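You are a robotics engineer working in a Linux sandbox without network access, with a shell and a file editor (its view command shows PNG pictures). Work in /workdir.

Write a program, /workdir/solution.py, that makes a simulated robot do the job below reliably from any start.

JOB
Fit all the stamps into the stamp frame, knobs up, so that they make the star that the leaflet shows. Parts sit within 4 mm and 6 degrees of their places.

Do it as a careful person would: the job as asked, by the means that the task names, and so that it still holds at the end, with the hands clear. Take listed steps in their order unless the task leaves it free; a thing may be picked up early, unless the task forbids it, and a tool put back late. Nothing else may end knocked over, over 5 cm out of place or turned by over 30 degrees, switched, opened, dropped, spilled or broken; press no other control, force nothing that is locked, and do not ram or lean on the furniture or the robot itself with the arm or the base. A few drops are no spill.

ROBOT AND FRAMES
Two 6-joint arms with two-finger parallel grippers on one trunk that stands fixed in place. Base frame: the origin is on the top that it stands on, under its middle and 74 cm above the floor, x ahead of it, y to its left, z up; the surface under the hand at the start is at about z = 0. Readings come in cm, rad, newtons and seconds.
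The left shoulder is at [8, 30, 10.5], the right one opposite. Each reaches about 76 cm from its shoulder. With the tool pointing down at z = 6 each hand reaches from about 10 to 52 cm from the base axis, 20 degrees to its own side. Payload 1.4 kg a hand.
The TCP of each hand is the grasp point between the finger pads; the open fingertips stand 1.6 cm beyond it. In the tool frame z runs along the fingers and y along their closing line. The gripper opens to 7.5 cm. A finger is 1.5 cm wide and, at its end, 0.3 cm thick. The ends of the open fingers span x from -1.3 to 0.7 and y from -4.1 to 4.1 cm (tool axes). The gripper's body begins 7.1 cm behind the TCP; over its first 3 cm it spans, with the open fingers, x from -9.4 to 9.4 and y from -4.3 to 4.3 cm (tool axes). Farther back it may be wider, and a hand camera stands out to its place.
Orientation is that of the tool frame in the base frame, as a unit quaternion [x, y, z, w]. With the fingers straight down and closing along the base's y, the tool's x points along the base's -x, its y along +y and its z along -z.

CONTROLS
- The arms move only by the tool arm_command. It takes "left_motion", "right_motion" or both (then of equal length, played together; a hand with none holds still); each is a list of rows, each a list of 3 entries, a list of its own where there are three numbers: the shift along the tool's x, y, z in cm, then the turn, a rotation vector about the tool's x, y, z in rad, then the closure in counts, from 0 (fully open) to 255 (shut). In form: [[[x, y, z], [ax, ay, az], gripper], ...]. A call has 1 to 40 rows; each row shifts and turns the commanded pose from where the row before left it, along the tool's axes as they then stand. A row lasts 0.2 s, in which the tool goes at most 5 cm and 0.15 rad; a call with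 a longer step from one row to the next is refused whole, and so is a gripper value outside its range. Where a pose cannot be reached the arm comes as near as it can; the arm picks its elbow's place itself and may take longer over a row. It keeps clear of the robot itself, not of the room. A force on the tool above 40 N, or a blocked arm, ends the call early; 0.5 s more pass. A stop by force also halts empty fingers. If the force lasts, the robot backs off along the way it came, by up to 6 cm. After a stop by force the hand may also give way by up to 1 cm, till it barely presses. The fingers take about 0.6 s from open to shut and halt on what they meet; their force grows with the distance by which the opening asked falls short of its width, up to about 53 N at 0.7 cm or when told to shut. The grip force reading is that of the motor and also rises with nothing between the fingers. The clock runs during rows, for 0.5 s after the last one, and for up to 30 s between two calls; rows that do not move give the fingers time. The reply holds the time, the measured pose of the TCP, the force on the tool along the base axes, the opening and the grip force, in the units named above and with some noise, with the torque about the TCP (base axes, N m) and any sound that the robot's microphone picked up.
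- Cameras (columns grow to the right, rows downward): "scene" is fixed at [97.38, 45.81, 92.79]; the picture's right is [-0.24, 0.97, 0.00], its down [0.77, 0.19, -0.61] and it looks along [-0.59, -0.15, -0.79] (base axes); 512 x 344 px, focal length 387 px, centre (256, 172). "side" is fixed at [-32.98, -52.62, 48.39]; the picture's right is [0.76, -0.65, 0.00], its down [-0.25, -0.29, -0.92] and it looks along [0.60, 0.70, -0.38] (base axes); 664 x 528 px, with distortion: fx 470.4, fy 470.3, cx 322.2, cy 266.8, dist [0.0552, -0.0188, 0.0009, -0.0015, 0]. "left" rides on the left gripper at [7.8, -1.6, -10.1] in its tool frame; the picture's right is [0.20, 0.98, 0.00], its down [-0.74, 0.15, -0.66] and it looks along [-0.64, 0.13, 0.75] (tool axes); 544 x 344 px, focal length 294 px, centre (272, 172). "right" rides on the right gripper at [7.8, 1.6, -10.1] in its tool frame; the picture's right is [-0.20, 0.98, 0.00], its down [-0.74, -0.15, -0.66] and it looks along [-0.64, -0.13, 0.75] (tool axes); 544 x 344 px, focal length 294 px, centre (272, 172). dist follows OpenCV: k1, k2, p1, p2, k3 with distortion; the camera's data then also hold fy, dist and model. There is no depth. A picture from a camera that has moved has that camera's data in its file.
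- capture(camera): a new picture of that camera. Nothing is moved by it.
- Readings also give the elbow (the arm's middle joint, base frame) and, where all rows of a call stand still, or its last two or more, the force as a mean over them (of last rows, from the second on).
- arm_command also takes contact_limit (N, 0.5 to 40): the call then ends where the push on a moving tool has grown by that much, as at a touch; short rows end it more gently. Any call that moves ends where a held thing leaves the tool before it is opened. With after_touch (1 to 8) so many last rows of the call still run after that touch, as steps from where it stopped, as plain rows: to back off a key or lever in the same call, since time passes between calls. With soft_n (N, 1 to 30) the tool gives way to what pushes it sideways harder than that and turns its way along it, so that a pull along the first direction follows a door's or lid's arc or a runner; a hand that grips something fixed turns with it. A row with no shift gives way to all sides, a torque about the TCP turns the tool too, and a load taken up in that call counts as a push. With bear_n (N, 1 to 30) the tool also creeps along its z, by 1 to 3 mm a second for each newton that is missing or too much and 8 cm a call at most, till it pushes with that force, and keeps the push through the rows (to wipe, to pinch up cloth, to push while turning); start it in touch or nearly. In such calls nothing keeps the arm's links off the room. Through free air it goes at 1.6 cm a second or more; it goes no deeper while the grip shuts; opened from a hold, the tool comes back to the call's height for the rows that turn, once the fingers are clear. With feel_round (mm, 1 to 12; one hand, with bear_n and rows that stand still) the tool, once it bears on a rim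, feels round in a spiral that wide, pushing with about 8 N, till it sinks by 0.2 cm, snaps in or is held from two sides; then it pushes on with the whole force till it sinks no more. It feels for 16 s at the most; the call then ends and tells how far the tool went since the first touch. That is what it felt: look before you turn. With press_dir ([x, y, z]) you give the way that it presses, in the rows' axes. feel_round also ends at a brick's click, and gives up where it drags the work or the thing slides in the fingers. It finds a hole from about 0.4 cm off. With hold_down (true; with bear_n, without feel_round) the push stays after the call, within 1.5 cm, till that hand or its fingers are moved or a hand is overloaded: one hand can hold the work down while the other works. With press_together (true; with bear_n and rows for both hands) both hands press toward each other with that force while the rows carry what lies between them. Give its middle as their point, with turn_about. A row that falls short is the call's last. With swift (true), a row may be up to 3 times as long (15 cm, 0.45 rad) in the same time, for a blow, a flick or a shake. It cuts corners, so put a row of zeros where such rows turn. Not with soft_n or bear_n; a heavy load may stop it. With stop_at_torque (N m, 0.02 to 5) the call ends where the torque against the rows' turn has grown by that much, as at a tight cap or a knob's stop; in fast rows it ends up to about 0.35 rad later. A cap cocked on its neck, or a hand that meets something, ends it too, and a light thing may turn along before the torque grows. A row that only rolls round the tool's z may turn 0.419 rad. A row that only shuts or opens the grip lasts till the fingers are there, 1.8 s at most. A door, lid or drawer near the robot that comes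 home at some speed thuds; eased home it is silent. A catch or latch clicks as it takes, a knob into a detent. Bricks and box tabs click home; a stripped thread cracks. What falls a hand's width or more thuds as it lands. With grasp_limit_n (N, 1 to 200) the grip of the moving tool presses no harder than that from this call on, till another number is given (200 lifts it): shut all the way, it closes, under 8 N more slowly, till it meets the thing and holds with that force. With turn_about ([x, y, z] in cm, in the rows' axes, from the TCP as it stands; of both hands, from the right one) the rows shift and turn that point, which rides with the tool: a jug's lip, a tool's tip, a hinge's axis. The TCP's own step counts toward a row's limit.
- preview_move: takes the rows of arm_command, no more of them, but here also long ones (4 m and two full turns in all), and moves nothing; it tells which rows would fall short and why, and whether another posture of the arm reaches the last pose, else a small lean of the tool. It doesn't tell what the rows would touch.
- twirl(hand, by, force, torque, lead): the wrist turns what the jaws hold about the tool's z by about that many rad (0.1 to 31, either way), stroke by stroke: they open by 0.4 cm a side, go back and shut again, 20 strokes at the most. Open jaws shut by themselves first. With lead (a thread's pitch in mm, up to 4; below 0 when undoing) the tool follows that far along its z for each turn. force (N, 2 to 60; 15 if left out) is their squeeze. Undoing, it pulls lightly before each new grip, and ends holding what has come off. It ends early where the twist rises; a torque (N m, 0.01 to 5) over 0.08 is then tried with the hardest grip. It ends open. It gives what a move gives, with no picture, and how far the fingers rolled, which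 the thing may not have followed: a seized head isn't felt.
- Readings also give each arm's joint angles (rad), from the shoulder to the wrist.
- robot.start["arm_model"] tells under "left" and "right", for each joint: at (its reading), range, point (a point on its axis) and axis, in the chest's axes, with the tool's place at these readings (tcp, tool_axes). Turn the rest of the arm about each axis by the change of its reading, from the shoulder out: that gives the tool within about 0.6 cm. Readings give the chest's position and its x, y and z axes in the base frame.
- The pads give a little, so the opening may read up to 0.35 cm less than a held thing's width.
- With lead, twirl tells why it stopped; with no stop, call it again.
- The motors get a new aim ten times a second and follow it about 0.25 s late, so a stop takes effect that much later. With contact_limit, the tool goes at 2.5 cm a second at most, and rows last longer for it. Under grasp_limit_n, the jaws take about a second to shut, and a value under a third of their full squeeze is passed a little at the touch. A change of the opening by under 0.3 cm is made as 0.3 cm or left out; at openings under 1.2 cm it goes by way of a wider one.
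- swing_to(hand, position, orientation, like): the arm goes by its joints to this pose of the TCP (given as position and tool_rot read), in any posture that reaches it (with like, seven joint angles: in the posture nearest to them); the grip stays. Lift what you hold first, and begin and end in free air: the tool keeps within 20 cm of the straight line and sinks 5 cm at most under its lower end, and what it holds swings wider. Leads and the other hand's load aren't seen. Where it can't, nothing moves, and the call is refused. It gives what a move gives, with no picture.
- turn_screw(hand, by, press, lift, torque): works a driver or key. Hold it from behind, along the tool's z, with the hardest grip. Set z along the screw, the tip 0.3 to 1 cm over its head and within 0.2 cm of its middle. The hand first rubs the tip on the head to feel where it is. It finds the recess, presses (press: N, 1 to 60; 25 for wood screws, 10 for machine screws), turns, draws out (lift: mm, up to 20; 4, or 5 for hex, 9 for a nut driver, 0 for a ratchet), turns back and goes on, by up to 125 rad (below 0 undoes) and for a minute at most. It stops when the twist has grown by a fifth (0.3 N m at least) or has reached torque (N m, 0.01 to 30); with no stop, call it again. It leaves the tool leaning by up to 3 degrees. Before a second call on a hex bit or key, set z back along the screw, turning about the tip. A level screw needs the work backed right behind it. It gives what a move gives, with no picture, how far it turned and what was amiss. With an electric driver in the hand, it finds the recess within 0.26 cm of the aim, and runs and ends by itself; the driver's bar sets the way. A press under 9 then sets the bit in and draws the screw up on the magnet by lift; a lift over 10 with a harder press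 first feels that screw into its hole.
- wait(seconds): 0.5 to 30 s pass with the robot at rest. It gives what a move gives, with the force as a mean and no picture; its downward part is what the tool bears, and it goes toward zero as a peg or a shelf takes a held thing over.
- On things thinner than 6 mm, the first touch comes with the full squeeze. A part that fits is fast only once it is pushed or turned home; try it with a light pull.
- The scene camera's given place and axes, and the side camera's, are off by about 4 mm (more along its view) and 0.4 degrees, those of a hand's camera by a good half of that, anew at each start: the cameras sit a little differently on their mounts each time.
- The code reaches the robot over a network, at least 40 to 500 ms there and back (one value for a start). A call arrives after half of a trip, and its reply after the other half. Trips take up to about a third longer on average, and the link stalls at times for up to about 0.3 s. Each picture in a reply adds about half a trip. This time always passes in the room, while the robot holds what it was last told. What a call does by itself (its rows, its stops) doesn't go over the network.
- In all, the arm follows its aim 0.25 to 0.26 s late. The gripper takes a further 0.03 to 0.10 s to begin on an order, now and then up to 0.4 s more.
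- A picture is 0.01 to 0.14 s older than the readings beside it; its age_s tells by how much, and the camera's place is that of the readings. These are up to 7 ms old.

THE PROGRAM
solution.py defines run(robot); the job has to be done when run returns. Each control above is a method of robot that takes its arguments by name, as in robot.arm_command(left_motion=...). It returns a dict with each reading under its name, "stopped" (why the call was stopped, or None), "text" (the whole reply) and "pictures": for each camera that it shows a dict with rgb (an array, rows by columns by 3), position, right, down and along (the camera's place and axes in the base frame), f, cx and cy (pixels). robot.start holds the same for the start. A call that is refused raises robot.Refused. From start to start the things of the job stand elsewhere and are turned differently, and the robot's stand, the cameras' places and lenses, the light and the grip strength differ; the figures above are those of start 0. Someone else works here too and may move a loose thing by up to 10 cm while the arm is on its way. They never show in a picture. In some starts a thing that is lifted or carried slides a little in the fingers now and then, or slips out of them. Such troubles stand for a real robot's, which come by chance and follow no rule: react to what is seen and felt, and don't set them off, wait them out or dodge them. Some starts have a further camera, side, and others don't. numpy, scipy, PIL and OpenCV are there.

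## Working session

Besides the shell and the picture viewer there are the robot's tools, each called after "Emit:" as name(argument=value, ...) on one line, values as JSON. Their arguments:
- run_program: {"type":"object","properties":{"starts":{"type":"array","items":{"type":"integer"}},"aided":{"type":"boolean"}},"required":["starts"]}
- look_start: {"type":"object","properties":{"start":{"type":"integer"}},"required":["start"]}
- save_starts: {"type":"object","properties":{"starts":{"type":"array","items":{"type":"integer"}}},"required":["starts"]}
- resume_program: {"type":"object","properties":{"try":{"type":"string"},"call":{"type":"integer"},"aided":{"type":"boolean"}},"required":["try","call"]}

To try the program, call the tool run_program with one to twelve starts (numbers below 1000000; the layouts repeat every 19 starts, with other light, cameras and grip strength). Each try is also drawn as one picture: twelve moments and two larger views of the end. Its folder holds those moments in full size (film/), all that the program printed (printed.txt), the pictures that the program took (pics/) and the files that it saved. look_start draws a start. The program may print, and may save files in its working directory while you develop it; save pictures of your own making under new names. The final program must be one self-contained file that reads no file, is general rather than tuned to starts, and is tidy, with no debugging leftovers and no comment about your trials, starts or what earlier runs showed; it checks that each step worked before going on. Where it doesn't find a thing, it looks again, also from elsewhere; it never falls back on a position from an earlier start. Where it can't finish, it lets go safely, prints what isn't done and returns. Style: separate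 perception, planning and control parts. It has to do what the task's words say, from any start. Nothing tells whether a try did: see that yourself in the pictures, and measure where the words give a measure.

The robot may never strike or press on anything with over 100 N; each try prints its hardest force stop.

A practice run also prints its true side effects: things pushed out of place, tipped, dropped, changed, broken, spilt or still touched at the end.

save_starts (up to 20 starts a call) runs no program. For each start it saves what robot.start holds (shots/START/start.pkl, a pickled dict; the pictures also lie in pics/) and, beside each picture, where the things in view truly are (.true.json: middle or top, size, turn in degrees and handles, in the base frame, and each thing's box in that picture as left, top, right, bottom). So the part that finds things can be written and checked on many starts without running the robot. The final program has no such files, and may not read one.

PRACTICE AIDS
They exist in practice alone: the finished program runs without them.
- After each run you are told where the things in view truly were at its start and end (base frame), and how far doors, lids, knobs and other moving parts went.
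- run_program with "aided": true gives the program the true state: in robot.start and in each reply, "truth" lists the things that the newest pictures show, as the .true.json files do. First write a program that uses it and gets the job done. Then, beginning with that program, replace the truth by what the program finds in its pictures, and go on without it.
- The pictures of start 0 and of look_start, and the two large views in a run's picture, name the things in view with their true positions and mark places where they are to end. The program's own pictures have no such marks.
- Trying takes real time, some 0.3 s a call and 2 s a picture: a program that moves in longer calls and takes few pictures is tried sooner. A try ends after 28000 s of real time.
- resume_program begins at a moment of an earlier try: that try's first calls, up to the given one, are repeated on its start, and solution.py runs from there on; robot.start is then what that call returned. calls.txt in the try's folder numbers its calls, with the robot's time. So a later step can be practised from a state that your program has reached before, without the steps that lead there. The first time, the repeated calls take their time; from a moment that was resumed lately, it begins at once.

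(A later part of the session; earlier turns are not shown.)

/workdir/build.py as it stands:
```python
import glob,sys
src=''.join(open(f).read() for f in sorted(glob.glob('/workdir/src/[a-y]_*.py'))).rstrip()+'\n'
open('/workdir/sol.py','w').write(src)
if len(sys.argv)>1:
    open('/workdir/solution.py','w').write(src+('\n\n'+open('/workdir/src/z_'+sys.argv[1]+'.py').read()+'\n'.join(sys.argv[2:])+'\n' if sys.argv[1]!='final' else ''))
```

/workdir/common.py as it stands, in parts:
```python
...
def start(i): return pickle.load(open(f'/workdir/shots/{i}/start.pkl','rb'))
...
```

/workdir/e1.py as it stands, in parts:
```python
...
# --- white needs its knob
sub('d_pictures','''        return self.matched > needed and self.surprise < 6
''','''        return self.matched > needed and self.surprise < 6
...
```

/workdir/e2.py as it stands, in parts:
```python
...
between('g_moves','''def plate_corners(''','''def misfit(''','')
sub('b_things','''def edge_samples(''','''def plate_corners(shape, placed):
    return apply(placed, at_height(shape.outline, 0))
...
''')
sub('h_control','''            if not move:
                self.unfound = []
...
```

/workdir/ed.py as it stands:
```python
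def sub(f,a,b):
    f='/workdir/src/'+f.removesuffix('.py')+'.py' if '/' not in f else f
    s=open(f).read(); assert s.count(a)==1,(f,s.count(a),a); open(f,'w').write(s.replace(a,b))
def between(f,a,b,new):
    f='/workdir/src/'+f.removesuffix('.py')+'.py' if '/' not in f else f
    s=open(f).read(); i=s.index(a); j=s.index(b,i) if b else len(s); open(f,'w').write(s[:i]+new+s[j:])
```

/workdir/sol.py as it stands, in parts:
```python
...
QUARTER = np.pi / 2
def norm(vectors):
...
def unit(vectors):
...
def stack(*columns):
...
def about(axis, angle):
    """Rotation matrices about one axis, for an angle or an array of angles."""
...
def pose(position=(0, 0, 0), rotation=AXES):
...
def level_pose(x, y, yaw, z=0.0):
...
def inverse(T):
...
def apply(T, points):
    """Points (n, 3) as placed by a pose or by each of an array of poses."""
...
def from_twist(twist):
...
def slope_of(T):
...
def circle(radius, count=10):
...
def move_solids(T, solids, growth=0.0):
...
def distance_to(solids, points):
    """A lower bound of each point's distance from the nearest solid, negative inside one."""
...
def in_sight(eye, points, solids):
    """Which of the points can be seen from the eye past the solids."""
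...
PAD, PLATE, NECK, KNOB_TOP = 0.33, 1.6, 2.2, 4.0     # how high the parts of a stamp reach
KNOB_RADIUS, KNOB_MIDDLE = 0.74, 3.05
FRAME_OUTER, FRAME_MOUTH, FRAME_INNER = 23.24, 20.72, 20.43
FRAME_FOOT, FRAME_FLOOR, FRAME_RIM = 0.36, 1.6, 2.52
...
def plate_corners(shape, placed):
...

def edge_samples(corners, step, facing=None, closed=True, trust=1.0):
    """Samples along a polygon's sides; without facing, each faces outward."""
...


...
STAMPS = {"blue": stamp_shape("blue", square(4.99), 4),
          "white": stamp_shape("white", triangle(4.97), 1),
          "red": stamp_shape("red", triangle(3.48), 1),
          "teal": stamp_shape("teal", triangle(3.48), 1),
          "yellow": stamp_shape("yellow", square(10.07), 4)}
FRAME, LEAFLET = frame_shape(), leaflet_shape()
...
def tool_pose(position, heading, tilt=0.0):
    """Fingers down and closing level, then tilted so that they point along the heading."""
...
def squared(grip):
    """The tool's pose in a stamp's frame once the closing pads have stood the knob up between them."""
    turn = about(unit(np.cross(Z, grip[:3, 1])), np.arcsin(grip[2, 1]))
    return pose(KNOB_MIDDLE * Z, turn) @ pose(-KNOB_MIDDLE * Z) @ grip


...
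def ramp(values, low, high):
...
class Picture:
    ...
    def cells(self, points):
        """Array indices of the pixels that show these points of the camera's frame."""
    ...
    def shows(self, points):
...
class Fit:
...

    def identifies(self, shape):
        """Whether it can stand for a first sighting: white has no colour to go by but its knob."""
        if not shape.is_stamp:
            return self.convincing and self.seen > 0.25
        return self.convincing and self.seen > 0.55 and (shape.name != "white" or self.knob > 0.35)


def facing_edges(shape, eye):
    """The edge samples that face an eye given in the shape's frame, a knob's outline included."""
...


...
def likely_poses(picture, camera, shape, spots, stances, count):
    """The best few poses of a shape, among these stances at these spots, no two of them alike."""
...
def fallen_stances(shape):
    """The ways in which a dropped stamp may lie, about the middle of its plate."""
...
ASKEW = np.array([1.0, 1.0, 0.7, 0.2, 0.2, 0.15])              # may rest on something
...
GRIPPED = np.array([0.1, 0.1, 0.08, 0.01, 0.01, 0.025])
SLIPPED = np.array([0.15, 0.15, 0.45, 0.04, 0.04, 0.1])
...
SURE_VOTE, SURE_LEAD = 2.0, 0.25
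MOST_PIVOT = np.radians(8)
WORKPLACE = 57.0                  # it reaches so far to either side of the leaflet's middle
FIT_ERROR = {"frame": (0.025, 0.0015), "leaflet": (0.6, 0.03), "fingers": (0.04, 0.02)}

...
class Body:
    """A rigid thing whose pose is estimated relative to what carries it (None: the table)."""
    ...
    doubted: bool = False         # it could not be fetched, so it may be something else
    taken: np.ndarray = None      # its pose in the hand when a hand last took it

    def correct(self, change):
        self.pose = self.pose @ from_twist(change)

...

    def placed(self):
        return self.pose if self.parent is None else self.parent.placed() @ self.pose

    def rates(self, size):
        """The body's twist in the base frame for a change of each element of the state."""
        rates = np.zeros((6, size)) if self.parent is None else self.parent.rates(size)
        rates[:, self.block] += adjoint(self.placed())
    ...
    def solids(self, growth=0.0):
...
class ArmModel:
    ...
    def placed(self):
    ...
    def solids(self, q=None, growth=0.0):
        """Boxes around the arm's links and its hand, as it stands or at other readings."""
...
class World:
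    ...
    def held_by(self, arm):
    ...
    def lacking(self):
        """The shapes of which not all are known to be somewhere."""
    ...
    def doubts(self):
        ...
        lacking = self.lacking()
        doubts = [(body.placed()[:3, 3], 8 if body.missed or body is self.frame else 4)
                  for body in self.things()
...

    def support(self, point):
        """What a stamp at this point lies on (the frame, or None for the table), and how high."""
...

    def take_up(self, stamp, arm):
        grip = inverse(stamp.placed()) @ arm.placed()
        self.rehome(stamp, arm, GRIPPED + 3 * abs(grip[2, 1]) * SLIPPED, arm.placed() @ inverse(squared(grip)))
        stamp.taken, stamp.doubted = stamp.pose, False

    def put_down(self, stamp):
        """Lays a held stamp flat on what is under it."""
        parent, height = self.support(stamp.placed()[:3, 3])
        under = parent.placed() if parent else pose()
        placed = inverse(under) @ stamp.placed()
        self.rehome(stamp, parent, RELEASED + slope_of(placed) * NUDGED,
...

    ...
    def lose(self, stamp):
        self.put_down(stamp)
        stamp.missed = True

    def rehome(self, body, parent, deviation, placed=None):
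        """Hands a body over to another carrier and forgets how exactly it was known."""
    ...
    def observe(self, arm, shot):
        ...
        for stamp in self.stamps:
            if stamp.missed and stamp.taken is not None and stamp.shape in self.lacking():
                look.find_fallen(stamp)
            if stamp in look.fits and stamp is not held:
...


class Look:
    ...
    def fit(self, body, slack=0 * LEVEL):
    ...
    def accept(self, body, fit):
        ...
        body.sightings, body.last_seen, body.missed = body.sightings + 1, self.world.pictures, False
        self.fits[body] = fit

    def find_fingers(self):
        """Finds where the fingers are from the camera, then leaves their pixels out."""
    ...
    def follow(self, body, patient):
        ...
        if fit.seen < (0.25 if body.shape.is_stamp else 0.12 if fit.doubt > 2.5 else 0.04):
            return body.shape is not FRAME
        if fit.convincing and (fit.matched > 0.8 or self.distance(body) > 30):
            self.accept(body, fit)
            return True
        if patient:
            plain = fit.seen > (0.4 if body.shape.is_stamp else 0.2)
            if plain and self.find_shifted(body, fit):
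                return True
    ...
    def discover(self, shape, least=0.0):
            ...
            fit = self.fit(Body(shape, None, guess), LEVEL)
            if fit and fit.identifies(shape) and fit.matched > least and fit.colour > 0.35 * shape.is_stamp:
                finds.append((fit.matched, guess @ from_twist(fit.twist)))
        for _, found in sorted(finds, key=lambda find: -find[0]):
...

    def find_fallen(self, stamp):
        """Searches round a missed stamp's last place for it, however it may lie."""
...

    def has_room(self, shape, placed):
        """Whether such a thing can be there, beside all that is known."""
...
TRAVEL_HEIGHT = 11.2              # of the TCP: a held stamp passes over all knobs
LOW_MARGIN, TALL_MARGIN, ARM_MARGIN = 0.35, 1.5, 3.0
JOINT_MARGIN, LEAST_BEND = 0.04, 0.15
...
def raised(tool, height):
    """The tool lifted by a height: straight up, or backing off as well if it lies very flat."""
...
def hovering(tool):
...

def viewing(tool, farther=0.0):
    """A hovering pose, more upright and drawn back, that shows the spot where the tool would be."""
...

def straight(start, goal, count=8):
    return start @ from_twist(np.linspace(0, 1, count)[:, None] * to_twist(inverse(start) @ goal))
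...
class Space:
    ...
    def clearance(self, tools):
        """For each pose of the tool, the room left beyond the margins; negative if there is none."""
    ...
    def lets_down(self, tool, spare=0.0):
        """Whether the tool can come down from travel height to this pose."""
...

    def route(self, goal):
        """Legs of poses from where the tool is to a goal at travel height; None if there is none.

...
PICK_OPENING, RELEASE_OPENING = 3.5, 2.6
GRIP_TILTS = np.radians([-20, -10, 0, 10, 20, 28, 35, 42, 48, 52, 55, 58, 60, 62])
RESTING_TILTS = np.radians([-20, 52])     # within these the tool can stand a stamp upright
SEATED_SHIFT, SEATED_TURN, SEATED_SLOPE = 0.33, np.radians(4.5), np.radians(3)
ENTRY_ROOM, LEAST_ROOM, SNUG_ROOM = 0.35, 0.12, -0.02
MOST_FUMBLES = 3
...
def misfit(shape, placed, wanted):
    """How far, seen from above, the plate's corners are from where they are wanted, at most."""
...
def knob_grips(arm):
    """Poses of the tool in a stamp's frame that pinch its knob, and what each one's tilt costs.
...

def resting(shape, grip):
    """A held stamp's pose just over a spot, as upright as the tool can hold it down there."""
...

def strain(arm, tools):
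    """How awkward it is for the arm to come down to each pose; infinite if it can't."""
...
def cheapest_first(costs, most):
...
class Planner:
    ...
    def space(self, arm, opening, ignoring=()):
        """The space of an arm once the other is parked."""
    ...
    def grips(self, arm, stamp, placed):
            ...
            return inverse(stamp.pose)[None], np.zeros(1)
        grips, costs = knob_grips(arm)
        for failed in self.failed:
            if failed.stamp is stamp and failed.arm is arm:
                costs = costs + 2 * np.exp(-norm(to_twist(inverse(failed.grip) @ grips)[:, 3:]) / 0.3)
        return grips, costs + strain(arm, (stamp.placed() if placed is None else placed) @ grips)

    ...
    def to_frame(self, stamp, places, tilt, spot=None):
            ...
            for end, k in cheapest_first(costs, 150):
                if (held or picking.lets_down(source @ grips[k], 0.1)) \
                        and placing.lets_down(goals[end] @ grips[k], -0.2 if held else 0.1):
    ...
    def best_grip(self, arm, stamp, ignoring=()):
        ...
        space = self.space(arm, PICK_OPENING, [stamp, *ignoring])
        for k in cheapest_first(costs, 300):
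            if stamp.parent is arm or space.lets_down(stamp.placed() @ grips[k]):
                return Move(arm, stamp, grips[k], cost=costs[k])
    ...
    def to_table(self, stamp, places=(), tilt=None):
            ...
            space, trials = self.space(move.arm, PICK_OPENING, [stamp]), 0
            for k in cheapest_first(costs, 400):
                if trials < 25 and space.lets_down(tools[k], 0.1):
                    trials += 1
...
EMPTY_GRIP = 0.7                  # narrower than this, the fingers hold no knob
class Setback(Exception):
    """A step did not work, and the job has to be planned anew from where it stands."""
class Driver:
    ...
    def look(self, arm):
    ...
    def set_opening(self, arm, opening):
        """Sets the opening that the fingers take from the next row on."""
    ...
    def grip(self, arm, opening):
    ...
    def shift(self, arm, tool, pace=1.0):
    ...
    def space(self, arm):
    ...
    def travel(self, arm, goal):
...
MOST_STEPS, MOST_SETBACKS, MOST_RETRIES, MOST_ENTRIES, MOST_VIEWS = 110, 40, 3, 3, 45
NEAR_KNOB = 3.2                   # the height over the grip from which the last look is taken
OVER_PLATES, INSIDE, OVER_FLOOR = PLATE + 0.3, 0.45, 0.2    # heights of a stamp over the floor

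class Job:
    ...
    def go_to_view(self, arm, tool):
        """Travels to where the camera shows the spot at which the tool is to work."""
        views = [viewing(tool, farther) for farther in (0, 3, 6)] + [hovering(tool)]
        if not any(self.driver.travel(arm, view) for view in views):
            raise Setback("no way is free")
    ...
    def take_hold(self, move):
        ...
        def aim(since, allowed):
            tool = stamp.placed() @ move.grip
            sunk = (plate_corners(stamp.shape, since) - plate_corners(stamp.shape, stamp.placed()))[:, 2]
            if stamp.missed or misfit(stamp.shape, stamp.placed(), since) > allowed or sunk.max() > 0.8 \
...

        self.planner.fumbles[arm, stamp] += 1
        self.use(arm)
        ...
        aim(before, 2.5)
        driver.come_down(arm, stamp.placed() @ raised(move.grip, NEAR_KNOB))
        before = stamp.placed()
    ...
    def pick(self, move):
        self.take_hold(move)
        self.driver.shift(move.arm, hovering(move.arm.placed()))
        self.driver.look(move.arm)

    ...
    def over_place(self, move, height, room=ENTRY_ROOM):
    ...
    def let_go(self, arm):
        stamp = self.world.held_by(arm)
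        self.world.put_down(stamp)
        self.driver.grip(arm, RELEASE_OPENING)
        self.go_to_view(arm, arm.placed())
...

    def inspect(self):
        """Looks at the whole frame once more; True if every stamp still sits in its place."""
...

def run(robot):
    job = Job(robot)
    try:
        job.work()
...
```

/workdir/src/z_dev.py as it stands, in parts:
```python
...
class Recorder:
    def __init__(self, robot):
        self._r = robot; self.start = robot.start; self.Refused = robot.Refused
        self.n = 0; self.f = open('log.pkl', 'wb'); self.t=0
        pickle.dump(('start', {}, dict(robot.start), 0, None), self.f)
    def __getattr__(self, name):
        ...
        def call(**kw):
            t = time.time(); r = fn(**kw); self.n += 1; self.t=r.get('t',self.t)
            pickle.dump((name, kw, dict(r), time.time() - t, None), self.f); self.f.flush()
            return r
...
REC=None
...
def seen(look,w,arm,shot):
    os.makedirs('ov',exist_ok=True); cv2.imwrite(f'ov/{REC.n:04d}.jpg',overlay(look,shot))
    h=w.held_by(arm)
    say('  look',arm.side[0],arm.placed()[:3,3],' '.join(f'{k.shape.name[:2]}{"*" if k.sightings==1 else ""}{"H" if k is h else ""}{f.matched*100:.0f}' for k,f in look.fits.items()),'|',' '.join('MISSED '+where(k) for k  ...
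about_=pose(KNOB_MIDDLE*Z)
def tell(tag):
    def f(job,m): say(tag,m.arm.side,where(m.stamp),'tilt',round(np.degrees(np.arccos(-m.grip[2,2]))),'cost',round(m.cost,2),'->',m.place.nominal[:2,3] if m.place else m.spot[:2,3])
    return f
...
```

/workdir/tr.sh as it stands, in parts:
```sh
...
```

```bash
cd /workdir; export OMP_NUM_THREADS=1; ./tr.sh 012_start35 560 720; (timeout 1500 python -u t34.py 012_start35 > o35.txt 2>&1 &) ; sleep 560; grep -v " new " o35.txt
```

```text
[577 646s] PLACED teal off [-0.05 -0.05] -0.5 of 16
[577 646s] PICK right yellow#174(28.5,4.4,0.00,13/0.1) tilt 10 -> [0. 0.]
[585 656s] PUT right yellow#174(28.5,4.3,6.65,14/0.9) tilt 10 -> [0. 0.]
[586 659s] SETBACK stopped in row 8 (right hand): the held thing left the tool; the commanded pose is now the measured one
[681 828s] LACKING ['white']
[681 828s] PICK right yellow#174(33.4,-9.0,5.59,5/0.1) tilt 10 -> [ 34.   -41.06]
[693 845s] RELAY right yellow#174(33.2,-9.2,7.18,5/0.4) tilt 10 -> [ 34.   -41.06]
[703 857s] LACKING ['white']
[703 857s] SETBACK no stamp can be fetched
588 missed red#84(38.0,-9.7,1.60,-133/0.0)
588 missed blue#90(42.2,-8.8,1.60,-178/0.0)
588 askew white#114(48.5,-23.3,1.95,-29/36.5)
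588 missed teal#120(31.2,-9.9,1.60,137/0.0)
588 missed yellow#168(32.7,-18.0,1.60,2/0.0)
594 missed frame#132(34.9,-16.8,0.00,2/0.0)
594 missed teal#138(41.6,-13.1,1.60,47/0.0)
596 ok frame#132(34.9,-16.8,0.00,2/0.0)
598 ok blue#90(42.2,-8.8,1.60,-178/0.0)
598 missed white#114(48.5,-23.2,1.77,-30/34.1)
598 ok teal#138(41.6,-13.1,1.60,47/0.0)
615 missed blue#90(42.2,-8.8,1.60,-178/0.0)
615 missed teal#138(41.6,-13.1,1.60,47/0.0)
617 askew red#84(38.5,-9.0,2.34,-136/26.4)
617 askew teal#138(42.1,-12.6,0.73,46/23.9)
619 ok blue#90(42.2,-8.8,1.60,-178/0.0)
625 missed red#84(38.5,-9.0,2.34,-136/26.4)
642 missed teal#138(42.1,-12.6,0.73,46/23.9)
652 askew red#84(38.5,-9.0,2.34,-136/26.4)
652 missed blue#90(42.2,-8.8,1.60,-178/0.0)
652 ok teal#120(31.2,-10.0,1.60,137/0.0)
652 askew teal#138(33.6,-11.3,3.36,119/154.2)
652 ok yellow#168(32.7,-18.0,1.60,2/0.0)
667 missed red#84(38.5,-9.0,2.35,-136/26.4)
667 missed teal#120(31.2,-10.0,1.60,137/0.0)
669 missed yellow#168(32.7,-18.0,1.60,2/0.0)
673 askew red#84(37.8,-8.1,2.64,-124/26.9)
673 ok blue#90(42.2,-8.8,1.60,-178/0.0)
675 askew white#114(48.5,-23.2,1.79,-30/34.0)
679 missed red#84(37.8,-8.1,2.73,-124/27.6)
679 missed blue#90(42.2,-8.8,1.60,-178/0.0)
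684 missed frame#132(34.9,-16.8,0.00,2/0.0)
684 missed teal#138(32.3,-9.8,2.76,104/152.1)
695 ok frame#132(34.9,-16.8,0.00,2/0.0)
700 ok yellow#168(34.3,-41.0,0.01,-0/0.0)
705 ok blue#90(42.2,-8.8,1.60,-178/0.0)
705 ok teal#120(31.6,-11.2,1.60,135/0.0)
709 askew red#84(37.8,-8.1,2.73,-124/27.6)
709 ok teal#138(41.5,-13.2,1.60,45/0.0)
719 missed white#114(48.5,-23.2,1.79,-30/34.1)
721 ok white#114(34.7,-8.5,1.60,-178/0.0)
734 missed red#84(38.6,-10.2,3.49,-111/112.7)
['red']
```

```bash
cd /workdir; cp -r src src_bak_ctx3; cat > e3.py <<'EOF'
from ed import *
# ---------------- perception
between('d_pictures','''    def identifies(self, shape):''','''def facing_edges''','''    def identifies(self, shape):
        """Whether it tells the thing from others: a stamp by its colour, a white one by its knob too."""
        if not shape.is_stamp:
            return self.convincing
        return self.convincing and self.colour > 0.35 and (shape.name != "white" or self.knob > 0.35)


''')
sub('e_world','''            if fit and fit.identifies(shape) and fit.matched > least and fit.colour > 0.35 * shape.is_stamp:
''','''            if fit and fit.identifies(shape) and fit.matched > least \\
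                    and fit.seen > (0.6 if shape.is_stamp else 0.25):
''')
sub('e_world','''    taken: np.ndarray = None      # its pose in the hand when a hand last took it
''','''    taken: np.ndarray = None      # its pose in the hand when a hand last took it
    lost_at: np.ndarray = None    # where it fell out of a hand, until it is surely found again
''')
sub('e_world','''    def placed(self):
        return self.pose if self.parent is None else self.parent.placed() @ self.pose
''','''    def placed(self):
        return self.pose if self.parent is None else self.parent.placed() @ self.pose

    def whereabouts(self):
        return self.lost_at if self.missed and self.lost_at is not None else self.placed()[:3, 3]
''')
sub('e_world','''        doubts = [(body.placed()[:3, 3], 8 if''','''        doubts = [(body.whereabouts(), 8 if''')
between('e_world','''    def support(self, point):''','''    def take_up(''','''    def may_be_covered(self, body):
        """Whether a fallen stamp that is not found yet may lie on the body."""
        return any(norm(stamp.lost_at - body.placed()[:3, 3]) < FALL_REACH + body.shape.radius
                   for stamp in self.stamps if stamp is not body and stamp.lost_at is not None)

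    def ground(self, points):
        """The height of the table or the frame's floor under these points."""
        offsets = np.abs(apply(inverse(self.frame.placed()), points)[..., :2]).max(-1)
        return FRAME_FLOOR * (offsets < FRAME_OUTER / 2)

    def support(self, placed):
        """What a stamp at this pose lies on: the frame, or None for the table."""
        return self.frame if self.ground(placed[None, :3, 3])[0] else None

''')
sub('e_world','''        self.rehome(stamp, arm, GRIPPED + 3 * abs(grip[2, 1]) * SLIPPED, arm.placed() @ inverse(squared(grip)))
''','''        unsure = 1 if tumbled(stamp.placed()) else 3 * abs(grip[2, 1])
        self.rehome(stamp, arm, GRIPPED + unsure * SLIPPED, arm.placed() @ inverse(squared(grip)))
''')
sub('e_world','''        parent, height = self.support(stamp.placed()[:3, 3])
        under = parent.placed() if parent else pose()
''','''        parent = self.support(stamp.placed())
        under, height = (parent.placed(), FRAME_FLOOR) if parent else (pose(), 0)
''')
sub('e_world','''        stamp.missed = True

''','''        stamp.missed, stamp.sightings, stamp.lost_at = True, 0, stamp.placed()[:3, 3]

''')
sub('e_world','''MOST_PIVOT = np.radians(8)
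''','''MOST_PIVOT = np.radians(8)
FALL_REACH = 16.0                 # a stamp that falls comes to rest so near to where it was missed
''')
sub('e_world','''            if stamp.missed and stamp.taken is not None and stamp.shape in self.lacking():
''','''            if stamp.missed and (stamp.taken is not None or self.daring) and stamp.shape in self.lacking():
''')
sub('e_world','''        self.fits[body] = fit

''','''        if body.sightings > 1:
            body.lost_at = None
        self.fits[body] = fit

''')
sub('e_world','''            return body.shape is not FRAME
        if fit.convincing and (fit''','''            return body.shape is not FRAME
        if body.missed and body.shape.is_stamp and not (fit.identifies(body.shape) and fit.matched > 0.65):
            return True
        if fit.convincing and (fit''')
sub('e_world','''            plain = fit.seen > (0.4 if body.shape.is_stamp else 0.2)
''','''            plain = fit.seen > (0.4 if body.shape.is_stamp else 0.2) and not self.world.may_be_covered(body)
''')
between('e_world','''    def find_fallen(self, stamp):''','''    def has_room(''','''    def fallen_spots(self, stamp, height):
        """Where at this height round its last place a stamp could be, going by colour."""
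        world, shape, camera = self.world, stamp.shape, self.arm.camera.placed()
        steps = np.arange(-FALL_REACH, FALL_REACH, 0.7)
        spots = stamp.whereabouts() * [1, 1, 0] + stack(steps[:, None], steps, height).reshape(-1, 3)
        others = np.vstack([body.solids() for body in (world.frame, *world.stamps) if body is not stamp])
        held_up = distance_to(others, spots) < 0.7 * shape.radius + 1
        spots = spots[(norm(spots - camera[:3, 3]) < 36) & (held_up | (height < 3))]
        probes = spots[:, None] + circle(0.3 * shape.radius, 8) @ camera[:3, :2].T
        alike = np.vstack([world.fixtures, world.leaflet.solids()] +
                          [other.solids(0.3) for other in world.stamps
                           if other.shape is shape and not other.missed])
        beyond = (1.4 * probes - 0.4 * camera[:3, 3]).reshape(-1, 3)
        explained = ~in_sight(camera[:3, 3], beyond, alike).reshape(probes.shape[:2])
        local = apply(inverse(camera), probes)
        colour = self.picture.colours[shape.name][self.picture.cells(local)] * self.picture.shows(local)
        if shape.name == "white":
            colour *= self.picture.texture[self.picture.cells(local)] > 0.05
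        shares = (colour * ~explained).mean(1)
        best = np.argsort(-shares)[:60]
        return spots[best[shares[best] > 0.45]]

    def find_fallen(self, stamp):
        """Searches round a missed stamp's last place for it, however it may lie."""
        world, shape, finds = self.world, stamp.shape, []
        spots = np.vstack([self.fallen_spots(stamp, height) for height in (2.0, 4.3, 6.5)])
        for guess in likely_poses(self.picture, self.arm.camera.placed(), shape, spots,
                                  fallen_stances(shape), 14):
            body = Body(shape, None, guess)
            for slack in (1.4 * ASKEW, ASKEW / 2):
                if fit := self.fit(body, slack):
                    body.pose = body.pose @ from_twist(fit.twist)
            points = apply(body.pose, shape.edges[:, 0])
            if fit and fit.identifies(shape) and fit.matched > 0.72 and fit.seen > 0.55 \\
                    and -0.7 < (points[:, 2] - world.ground(points)).min() < KNOB_TOP + 1.3 \\
                    and self.has_room(shape, body.pose):
                finds.append((fit.matched * fit.seen ** 0.3, body.pose))
        if finds:
            found = max(finds, key=lambda find: find[0])[1]
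            world.rehome(stamp, world.support(found), ASKEW, found)
            stamp.sightings = 0
            if fit := self.fit(stamp):
                self.accept(stamp, fit)

''')
sub('b_things','''def edge_samples(''','''def tumbled(placed):
    return slope_of(placed) > 0.45


def edge_samples(''')
# ---------------- robot / paths
sub('c_robot','''    turn = about(unit(np.cross(Z, grip[:3, 1])), np.arcsin(grip[2, 1]))
''','''    on_knob = abs(grip[2, 1]) < 0.7
    turn = about(unit(np.cross(Z, grip[:3, 1])), np.arcsin(on_knob * grip[2, 1]))
''')
sub('f_paths','''LOW_MARGIN, TALL''','''NEAR_KNOB = 3.2                   # the distance from a grip at which the last look is taken
LOW_MARGIN, TALL''')
sub('h_control','''NEAR_KNOB = 3.2                   # the height over the grip from which the last look is taken
''','')
between('f_paths','''def viewing(''','''def straight(''','''def above(tool):
    """The tool at travel height, or higher if it works on top of other stamps."""
    return raised(tool, max(5.2, TRAVEL_HEIGHT - tool[2, 3]))


def lead_in(placed, grip):
    """Where the tool's last approach begins: over the knob, or back along the fingers."""
    return placed @ (grip @ pose(-NEAR_KNOB * Z) if tumbled(placed) else raised(grip, NEAR_KNOB))


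def viewing(tool, farther=0.0):
    """A pose above the tool's, more upright and drawn back, that shows the spot where it would be."""
    out = tool[:3, 2] * [1, 1, 0]
    if out @ tool[:3, 0] > 0:
        return above(tool)
    upright = about(unit(np.cross(Z, out)), 0.4 * np.arcsin(min(1, norm(out))))
    position = tool[:3, 3] - 15 * out + farther * unit(tool[:3, 0] * [1, 1, 0])
    return pose(np.r_[position[:2], above(tool)[2, 3]], upright @ tool[:3, :3])


''')
sub('f_paths','''    def route(self, goal):
''','''    def lets_take(self, shape, placed, grip, spare=0.0):
        """Whether the tool can come down to a grip on a stamp that lies so."""
        if not tumbled(placed):
            return self.lets_down(placed @ grip, spare)
        lead = lead_in(placed, grip)
        tools = np.vstack([straight(hovering(lead), lead, 5), straight(lead, placed @ grip, 4)])
        own = distance_to(move_solids(placed, shape.bulk), apply(tools, self.hand[:, :3])) - self.hand[:, 3]
        return own.min() - LOW_MARGIN > spare and self.clearance(tools).min() > spare

    def route(self, goal):
''')
# ---------------- moves
between('g_moves','''def resting(shape, grip):''','''def strain(''','''def righting_grips(arm, shape, placed):
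    """The same for a tumbled stamp: its knob is pinched from any side, or else its plate by the faces."""
    heading, tilt = (grid.ravel() for grid in np.meshgrid(np.radians(np.arange(0, 360, 10)),
                                                          np.radians(np.arange(-60, 101, 10))))
    pinch = stack(-0.15, 0, 0.5 + 0.55 * np.abs(np.sin(tilt)))
    on_knob = tool_pose(KNOB_MIDDLE * Z, heading, tilt) @ pose(-pinch)
    rim = np.vstack([shape.outline, (shape.outline + np.roll(shape.outline, 1, 0)) / 2])
    on_plate = [tool_pose((0.72 * x, 0.72 * y, PLATE / 2), np.arctan2(-y, -x) + turn, QUARTER)
                @ level_pose(0, 0, roll, -0.9)
                for x, y in rim for turn in np.linspace(-1.2, 1.2, 9) for roll in (QUARTER, -QUARTER)]
    grips = np.vstack([on_knob, on_plate]) @ inverse(arm.fingers.pose)
    costs = np.r_[3 * (tilt - np.clip(tilt, *RESTING_TILTS)) ** 2 + 0.5 * tilt ** 2, np.full(len(on_plate), 8)]
    return grips, costs + 4 * np.arccos(np.clip(-(placed @ grips)[:, 2, 2], -1, 1)) ** 2


def resting(shape, grip):
    """A held stamp's pose just over a spot, as upright as the tool can hold it down there."""
    x, y, z = grip[2, :3]
    tilt = np.clip(np.arctan2(-x, ramp(abs(y), 0.5, 0.8) - z), *RESTING_TILTS)
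    lean = np.arcsin(np.clip(y, -RESTING_LEAN, RESTING_LEAN))
    up = grip[:3, :3] @ about(Y, tilt) @ about(X, lean) @ -Z
    leaning = pose(rotation=about(unit(np.cross(up, Z)), np.arccos(np.clip(up[2], -1, 1))))
    return pose((0.25 - plate_corners(shape, leaning)[:, 2].min()) * Z) @ leaning


''')
sub('g_moves','''RESTING_TILTS = np.radians([-20, 52])     # within these the tool can stand a stamp upright
''','''RESTING_TILTS = np.radians([-20, 52])     # within these the tool can stand a stamp upright
RESTING_LEAN = 0.35                       # and within this sideways
''')
sub('g_moves','''        grips, costs = knob_grips(arm)
''','''        placed = stamp.placed() if placed is None else placed
        grips, costs = righting_grips(arm, stamp.shape, placed) if tumbled(placed) else knob_grips(arm)
''')
sub('g_moves','''strain(arm, (stamp.placed() if placed is None else placed) @ grips)''','''strain(arm, placed @ grips)''')
sub('g_moves','''picking.lets_down(source @ grips[k], 0.1)''','''picking.lets_take(stamp.shape, source, grips[k], 0.1)''')
sub('g_moves','''        for k in cheapest_first(costs, 300):
            if stamp.parent is arm or space.lets_down(stamp.placed() @ grips[k]):''','''        for k in cheapest_first(costs, 400):
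            if stamp.parent is arm or space.lets_take(stamp.shape, stamp.placed(), grips[k]):''')
sub('g_moves','''not alone.lets_down(stamp.placed() @ wish.grip) \\''','''not alone.lets_take(stamp.shape, stamp.placed(), wish.grip) \\''')
# ---------------- control
sub('h_control','''+ [hovering(tool)]
''','''+ [above(tool)]
''')
between('h_control','''            tool = stamp.placed() @ move.grip
            sunk''','''        self.planner.fumbles[arm, stamp] += 1''','''            placed, space = stamp.placed(), self.planner.space(arm, PICK_OPENING, [stamp])
            sunk = (plate_corners(stamp.shape, since) - plate_corners(stamp.shape, placed))[:, 2]
            if stamp.missed or misfit(stamp.shape, placed, since) > allowed or sunk.max() > 0.8 \\
                    or not space.lets_take(stamp.shape, placed, move.grip, -0.3):
                raise Setback("the stamp lies differently than planned")
            return placed @ move.grip

''')
sub('h_control','''stamp.placed() @ raised(move.grip, NEAR_KNOB))''','''lead_in(stamp.placed(), move.grip))''')
sub('h_control','''        self.driver.shift(move.arm, hovering(move.arm.placed()))
''','''        self.driver.shift(move.arm, above(move.arm.placed()))
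''')
sub('h_control','''        self.world.put_down(stamp)
        self.driver.grip''','''        if slope_of(stamp.placed()) > 0.7:
            self.world.lose(stamp)
        else:
            self.world.put_down(stamp)
        self.driver.grip''')
between('h_control','''        stamp = self.world.held_by(arm)
        if stamp and arm.opening < EMPTY_GRIP:''','''    def inspect(''','''        stamp, low = self.world.held_by(arm), arm.placed()[2, 3] < TRAVEL_HEIGHT - 1
        lost = stamp and arm.opening < EMPTY_GRIP
        if lost:
            self.world.lose(stamp)
        if low and not self.world.held_by(arm):
            self.driver.grip(arm, max(RELEASE_OPENING, arm.opening + 0.4 * (arm.opening < PICK_OPENING - 0.5)))
        if low or stamp:
            self.driver.shift(arm, above(arm.placed()) if low or lost else arm.placed())
            self.driver.look(arm)

''')
EOF
python e3.py; python build.py; cat > t35.py <<'EOF'
from sol import *
np.set_printoptions(precision=2,suppress=True)
sh=STAMPS['red']
for t,l in ((0,0),(30,0),(60,0),(90,0),(-50,0),(20,10),(20,-15)):
    g=tool_pose([0,0,3],0.4,np.radians(t))@pose(rotation=about(X,np.radians(l))); r=resting(sh,g); print(t,l,round(np.degrees(slope_of(r)),1),(r@g)[2,:3],r[2,3].round(2))
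g=tool_pose([2,0,.8],3.1,QUARTER)@level_pose(0,0,QUARTER); r=resting(sh,g); print(np.degrees(slope_of(r)),(r@g)[2,:3],r[2,3])
g=tool_pose([2,0,.8],3.1,QUARTER)@level_pose(0,0,-QUARTER+.1); r=resting(sh,g); print(np.degrees(slope_of(r)),(r@g)[2,:3],r[2,3])
EOF
python t35.py
```

```text
0 0 0.0 [ 0.  0. -1.] 0.25
30 0 0.0 [-0.5   0.   -0.87] 0.25
60 0 8.0 [-0.79 -0.   -0.62] 0.63
90 0 38.0 [-0.79 -0.   -0.62] 1.95
-50 0 30.0 [ 0.34  0.   -0.94] 2.08
20 10 0.0 [-0.34 -0.16 -0.93] 0.25
20 -15 0.0 [-0.34  0.24 -0.91] 0.25
69.51268488527734 [-0.    0.35 -0.94] 3.4618868603537227
69.0507067909377 [-0.09 -0.35 -0.93] 3.3708417123628793
```

```bash
cd /workdir; cat > e4.py <<'EOF'
from ed import *
sub('h_control','''above(arm.placed()) if low or lost else arm.placed())''','''above(arm.placed()) if low or lost else hovering(arm.placed()))''')
sub('z_dev','''def run(robot):
    global REC
''','''DROP=0
def drop(job,m):
    if not DROP: return
    rng=job.__dict__.setdefault('rng',np.random.default_rng(int(abs(REC.start['left_position'][0]*1e4))))
    if rng.random()>DROP*(.4 if m.stamp.shape.name=='blue' else 1): return
    arm=m.arm; tool=viewing(job.over_place(m,0)@inverse(m.stamp.pose))
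    for _ in range(20):
        goal=tool.copy(); goal[:2,3]=job.world.frame.placed()[:2,3]+rng.uniform(-11,11,2)
        if job.driver.travel(arm,goal): break
    else: return
    job.driver.set_opening(arm,2.2); job.driver.shift(arm,pose(np.r_[rng.uniform(-3,3,2),0])@arm.placed())
    say('DROP',where(m.stamp)); REC.tell=2; job.driver.grip(arm,0)
def odd(r):
    return ' '.join(f"{t['name']}{t['centre']}t{t['tilt']}" for t in r.get('truth',[]) if t['name'].endswith('stamp') and (t['tilt']>3 or min(abs(t['centre'][2]-2),abs(t['centre'][2]-3.6))>.3))
def run(robot):
    global REC
    patch(Job,'put_in_frame',drop)
''')
sub('z_dev','''self.t=r.get('t',self.t)
''','''self.t=r.get('t',self.t); self.last=r
''')
sub('z_dev','''    h=w.held_by(arm)
''','''    h=w.held_by(arm)
    if not h and (o:=odd(getattr(REC,'last',{}))) and o!=getattr(REC,'odd',''): say('TRUTH',o); REC.odd=o
    for k in look.fits:
        if k.shape.is_stamp and k is not h and k.taken is not None and (k.sightings<3 or slope_of(k.pose)>.1): say('FOUND',where(k),k.sightings,round(look.fits[k].matched,2),round(look.fits[k].knob,2),apply(k.placed(),np.array([2*Z]))[0])
''')
sub('z_dev','''self.t=0
''','''self.t=0; self.last={}; self.odd=''
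''')
EOF
python e4.py; python build.py dev MOST_SETBACKS=30 DROP=0.45; export OMP_NUM_THREADS=1; timeout 300 python mock.py 3 2>&1 | tail -3
```

```text
put_in_frame left yellow [26.4 41.5  7.6] 10 0.1 [0. 0.] 538 13.3
All stamps sit in their places.
3 t 563 calls 299 pics 182 cpu 14 search12 r28 r0 r10 r10 r10
```

Emit:
run_program(starts=[1009,1010], aided=true)

```text
start 1009: the program ran to its end; ended at 1686 s after 1248 calls; force stops 0; side effects: none; picture: runs/013_start1009/film.png
truly, at the start (base frame, cm): stamp frame middle [35.0, -27.4, 1.3], turned -85.0 degrees; small square stamp middle [28.0, -60.7, 2.0], turned 176.0 degrees; small square stamp middle [45.7, 23.1, 2.0], turned 115.0 degrees; small square stamp middle [16.7, -58.2, 2.0], turned -166.0 degrees; small square stamp middle [36.9, 13.9, 2.0], turned 117.0 degrees; large triangle stamp middle [17.3, -69.7, 2.0], turned -98.0 degrees; large triangle stamp middle [44.7, 2.6, 2.0], turned -41.0 degrees; large triangle stamp middle [46.9, -51.2, 2.0], turned 77.0 degrees; large triangle stamp middle [22.6, 10.6, 2.0], turned 124.0 degrees; small triangle stamp middle [43.3, -69.7, 2.0], turned 144.0 degrees; small triangle stamp middle [45.9, 14.0, 2.0], turned 124.0 degrees; small triangle stamp middle [59.0, -58.5, 2.0], turned -65.0 degrees; small triangle stamp middle [64.3, 18.2, 2.0], turned 67.0 degrees; small triangle stamp middle [14.4, -45.2, 2.0], turned 85.0 degrees; small triangle stamp middle [31.3, -51.4, 2.0], turned -118.0 degrees; small triangle stamp middle [55.2, 8.0, 2.0], turned -5.0 degrees
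truly, at the end (base frame, cm): stamp frame middle [35.0, -27.4, 1.3], turned -85.0 degrees; small square stamp middle [28.0, -35.8, 3.6], turned -175.0 degrees; small square stamp middle [41.9, -19.1, 3.6], turned 5.0 degrees; small square stamp middle [26.6, -20.5, 3.6], turned -85.0 degrees; small square stamp middle [43.2, -34.4, 3.6], turned 6.0 degrees; large triangle stamp middle [42.6, -26.8, 3.6], turned 95.0 degrees; large triangle stamp middle [27.3, -28.2, 3.6], turned -85.0 degrees; large triangle stamp middle [34.3, -19.8, 3.6], turned -175.0 degrees; large triangle stamp middle [35.6, -35.1, 3.6], turned 5.0 degrees; small triangle stamp middle [27.1, -25.6, 3.6], turned -175.0 degrees; small triangle stamp middle [42.8, -29.3, 3.6], turned 5.0 degrees; small triangle stamp middle [33.0, -35.3, 3.6], turned -85.0 degrees; small triangle stamp middle [36.8, -19.5, 3.6], turned 95.0 degrees; small triangle stamp middle [27.5, -30.7, 3.6], turned 95.0 degrees; small triangle stamp middle [42.4, -24.0, 3.6], turned -85.0 degrees; small triangle stamp middle [31.6, -19.9, 3.6], turned 6.0 degrees
Setback: the stamp has slipped out
Setback: the stamp has slipped out
Setback: the arm fell short
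Setback: the stamp lies differently than planned
Setback: the fingers did not close on the knob
Setback: the red one isn't where it was expected
Setback: the stamp has slipped out
Setback: the arm fell short
Setback: no stamp can be fetched
Setback: no way is free
Setback: the red one isn't where it was expected
Setback: the fingers did not close on the knob
Setback: no stamp can be fetched
Setback: the red one isn't where it was expected
Setback: the stamp lies differently than planned
Setback: the fingers did not close on the knob
Setback: no stamp can be fetched
Setback: the stamp lies differently than planned
Setback: the stamp lies differently than planned
Setback: the stamp lies differently than planned
Setback: no stamp can be fetched
Setback: the arm fell short
Setback: the stamp has slipped out
Setback: the arm fell short
Setback: the stamp has slipped out
All stamps sit in their places.

start 1010: the program ran to its end; ended at 1067 s after 814 calls; force stops 0; side effects: none; picture: runs/013_start1010/film.png
truly, at the start (base frame, cm): stamp frame middle [30.8, 20.0, 1.3], turned -89.0 degrees; small square stamp middle [27.9, -11.2, 2.0], turned 167.0 degrees; small square stamp middle [50.2, 61.8, 2.0], turned 158.0 degrees; small square stamp middle [57.0, -10.0, 2.0], turned 28.0 degrees; small square stamp middle [40.6, 52.2, 2.0], turned 162.0 degrees; large triangle stamp middle [10.4, 4.3, 2.0], turned 111.0 degrees; large triangle stamp middle [38.5, 40.5, 2.0], turned -99.0 degrees; large triangle stamp middle [44.0, -0.5, 2.0], turned 82.0 degrees; large triangle stamp middle [11.0, 51.0, 2.0], turned 70.0 degrees; small triangle stamp middle [37.2, -21.2, 2.0], turned -149.0 degrees; small triangle stamp middle [21.1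, 63.3, 2.0], turned 97.0 degrees; small triangle stamp middle [25.0, -21.4, 2.0], turned 140.0 degrees; small triangle stamp middle [54.4, 51.8, 2.0], turned 175.0 degrees; small triangle stamp middle [41.8, -12.6, 2.0], turned 26.0 degrees; small triangle stamp middle [47.4, -26.3, 2.0], turned -61.0 degrees; small triangle stamp middle [37.4, 62.7, 2.0], turned 138.0 degrees
truly, at the end (base frame, cm): stamp frame middle [30.8, 20.0, 1.3], turned -89.0 degrees; small square stamp middle [38.6, 12.5, 3.6], turned -179.0 degrees; small square stamp middle [23.3, 12.2, 3.6], turned -179.0 degrees; small square stamp middle [22.9, 27.5, 3.6], turned -179.0 degrees; small square stamp middle [38.3, 27.8, 3.6], turned 1.0 degrees; large triangle stamp middle [31.1, 12.3, 3.6], turned 1.0 degrees; large triangle stamp middle [38.5, 20.1, 3.6], turned 91.0 degrees; large triangle stamp middle [30.6, 27.7, 3.6], turned -179.0 degrees; large triangle stamp middle [23.1, 19.8, 3.6], turned -89.0 degrees; small triangle stamp middle [28.6, 12.3, 3.6], turned -89.0 degrees; small triangle stamp middle [38.5, 17.4, 3.6], turned 1.0 degrees; small triangle stamp middle [33.3, 27.8, 3.6], turned 91.0 degrees; small triangle stamp middle [23.1, 22.5, 3.6], turned -178.0 degrees; small triangle stamp middle [23.2, 17.1, 3.6], turned 91.0 degrees; small triangle stamp middle [33.6, 12.4, 3.6], turned -179.0 degrees; small triangle stamp middle [38.4, 22.7, 3.6], turned -88.0 degrees
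Setback: the stamp has slipped out
Setback: the stamp has slipped out
Setback: the stamp has slipped out
Setback: the stamp has slipped out
Setback: the stamp has slipped out
Setback: the stamp has slipped out
Setback: the stamp has slipped out
Setback: the stamp has slipped out
Setback: the stamp lies differently than planned
Setback: the stamp has slipped out
Setback: the fingers did not get to the knob
Setback: the stamp has slipped out
Setback: the stamp has slipped out
All stamps sit in their places.
```

```bash
cd /workdir; ./tr.sh 013_start1010 | grep -v "PLACED\|PUT\|FOUND" | grep -A4 "DROP\|SETBACK" | grep -v "^--" | cut -c1-130 | head -90
```

```text
[48 90s] DROP blue#132(20.0,25.6,7.67,2/3.6)
[49 91s] SETBACK the stamp has slipped out
[53 95s] PICK left blue#132(25.1,24.8,1.60,27/0.0) tilt 10 -> [7.62 7.62]
[80 122s] PICK left blue#150(27.3,-11.0,-0.01,78/0.0) tilt 20 -> [ 7.62 -7.62]
[102 147s] PICK left blue#72(48.5,62.3,0.00,-21/0.1) tilt 20 -> [-7.62  7.62]
[112 166s] DROP blue#72(39.0,29.6,7.51,-88/0.4)
[113 167s] SETBACK the stamp has slipped out
[117 173s] PICK left blue#72(44.3,22.9,-0.00,-89/0.0) tilt 10 -> [-7.62 -7.62]
[144 199s] PICK right blue#114(56.3,-9.4,-0.00,29/0.0) tilt 28 -> [12.   -6.39]
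[153 216s] RELAY right blue#114(56.4,-9.5,8.05,28/0.6) tilt 28 -> [14.   -6.37]
[163 229s] PICK left blue#114(14.0,-6.4,-0.00,80/0.0) tilt 10 -> [-7.62  7.62]
[195 276s] DROP white#180(29.6,26.0,7.56,3/3.8)
[196 278s] SETBACK the stamp has slipped out
[200 286s] PICK left white#180(31.7,25.6,1.61,-18/0.0) tilt 10 -> [-8.47  0.  ]
[230 316s] PICK left white#78(36.3,41.1,0.02,-98/0.1) tilt 10 -> [0.   8.47]
[241 332s] DROP white#78(28.6,24.0,7.66,-177/4.1)
[242 333s] SETBACK the stamp has slipped out
[246 343s] PICK left white#78(30.6,24.7,1.61,-150/0.0) tilt 10 -> [ 8.47 -0.  ]
[278 376s] PICK left white#120(44.0,-0.1,0.03,83/0.0) tilt 20 -> [0.   8.47]
[306 405s] PICK right white#174(10.4,4.7,0.00,111/0.0) tilt 10 -> [14.   -4.35]
[316 424s] RELAY right white#174(10.3,4.7,7.23,112/0.7) tilt 10 -> [16.   -0.34]
[335 456s] DROP white#174(22.7,25.7,7.95,1/0.5)
[336 457s] SETBACK the stamp has slipped out
[340 467s] PICK left white#174(27.1,22.9,1.61,-30/0.0) tilt 10 -> [-0.   -8.47]
[374 498s] PICK left red#84(20.4,62.8,-0.02,-126/0.0) tilt 10 -> [ 6.77 -3.39]
[402 528s] PICK right red#162(37.0,-19.7,-0.00,-14/0.0) tilt 20 -> [-3.39 -6.77]
[439 572s] PICK left red#138(53.8,53.2,-0.02,-49/0.1) tilt 28 -> [34.   43.69]
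[453 596s] DROP red#138(39.1,18.0,7.55,-133/11.3)
[454 597s] SETBACK the stamp has slipped out
[460 606s] PICK left red#138(30.8,20.0,1.61,-145/0.0) tilt 0 -> [-6.77  3.39]
[493 640s] PICK right red#168(25.7,-21.0,-0.01,-84/0.0) tilt 10 -> [16.   -0.34]
[502 655s] RELAY right red#168(25.6,-21.2,7.14,-84/0.1) tilt 10 -> [16.   -0.34]
[510 664s] PICK left red#168(16.0,-0.5,-0.00,-40/0.0) tilt 0 -> [3.39 6.77]
[521 688s] DROP red#168(26.6,10.4,7.67,-133/0.2)
[522 689s] SETBACK the stamp has slipped out
[528 695s] PICK left red#168(34.4,-5.4,-0.00,29/0.0) tilt 20 -> [3.39 6.77]
[563 733s] PICK left teal#156(25.6,1.9,-0.01,68/0.0) tilt 10 -> [-3.39  6.77]
[583 759s] PICK left teal#90(37.0,63.3,-0.01,-86/0.0) tilt 10 -> [-6.77 -3.39]
[594 774s] DROP teal#90(27.0,29.6,7.52,-133/4.0)
[595 775s] SETBACK the stamp has slipped out
[599 780s] PICK left teal#90(25.4,34.0,4.23,115/90.8) tilt 80 -> [34.   43.65]
[601 785s] SETBACK the stamp lies differently than planned
[601 785s] PICK right teal#102(40.9,-13.2,-0.02,162/0.1) tilt 20 -> [-6.77 -3.39]
[634 828s] PICK left teal#90(26.1,33.6,-0.00,-2/0.0) tilt 10 -> [6.77 3.39]
[658 862s] PICK right teal#96(45.9,-25.5,-0.01,75/0.1) tilt 10 -> [16.   -0.34]
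[668 879s] RELAY right teal#96(45.7,-25.6,6.98,73/0.4) tilt 10 -> [16.   -0.33]
[688 917s] DROP teal#96(36.2,14.7,7.56,-43/3.9)
[689 918s] SETBACK the stamp has slipped out
[693 922s] PICK left teal#96(48.8,14.9,-0.00,-134/0.0) tilt 10 -> [ 3.39 -6.77]
[701 930s] SETBACK the fingers did not get to the knob
[704 933s] PICK left teal#96(48.8,15.0,-0.00,-134/0.0) tilt 20 -> [ 3.39 -6.77]
[714 947s] DROP teal#96(28.0,18.1,7.55,-44/8.4)
[715 948s] SETBACK the stamp has slipped out
[719 955s] PICK left teal#96(29.2,20.5,1.61,-47/0.0) tilt 10 -> [ 3.39 -6.77]
[730 968s] DROP teal#96(27.2,24.6,7.76,-43/4.2)
[731 970s] SETBACK the stamp has slipped out
[733 971s] TRUTH small triangle stamp[33.7, 18.6, 4.5]t20
[735 976s] PICK left teal#96(33.6,18.0,3.01,-160/20.1) tilt 10 -> [ 3.39 -6.77]
[771 1016s] PICK left yellow#144(21.7,40.4,-0.01,18/0.0) tilt 10 -> [0. 0.]
```

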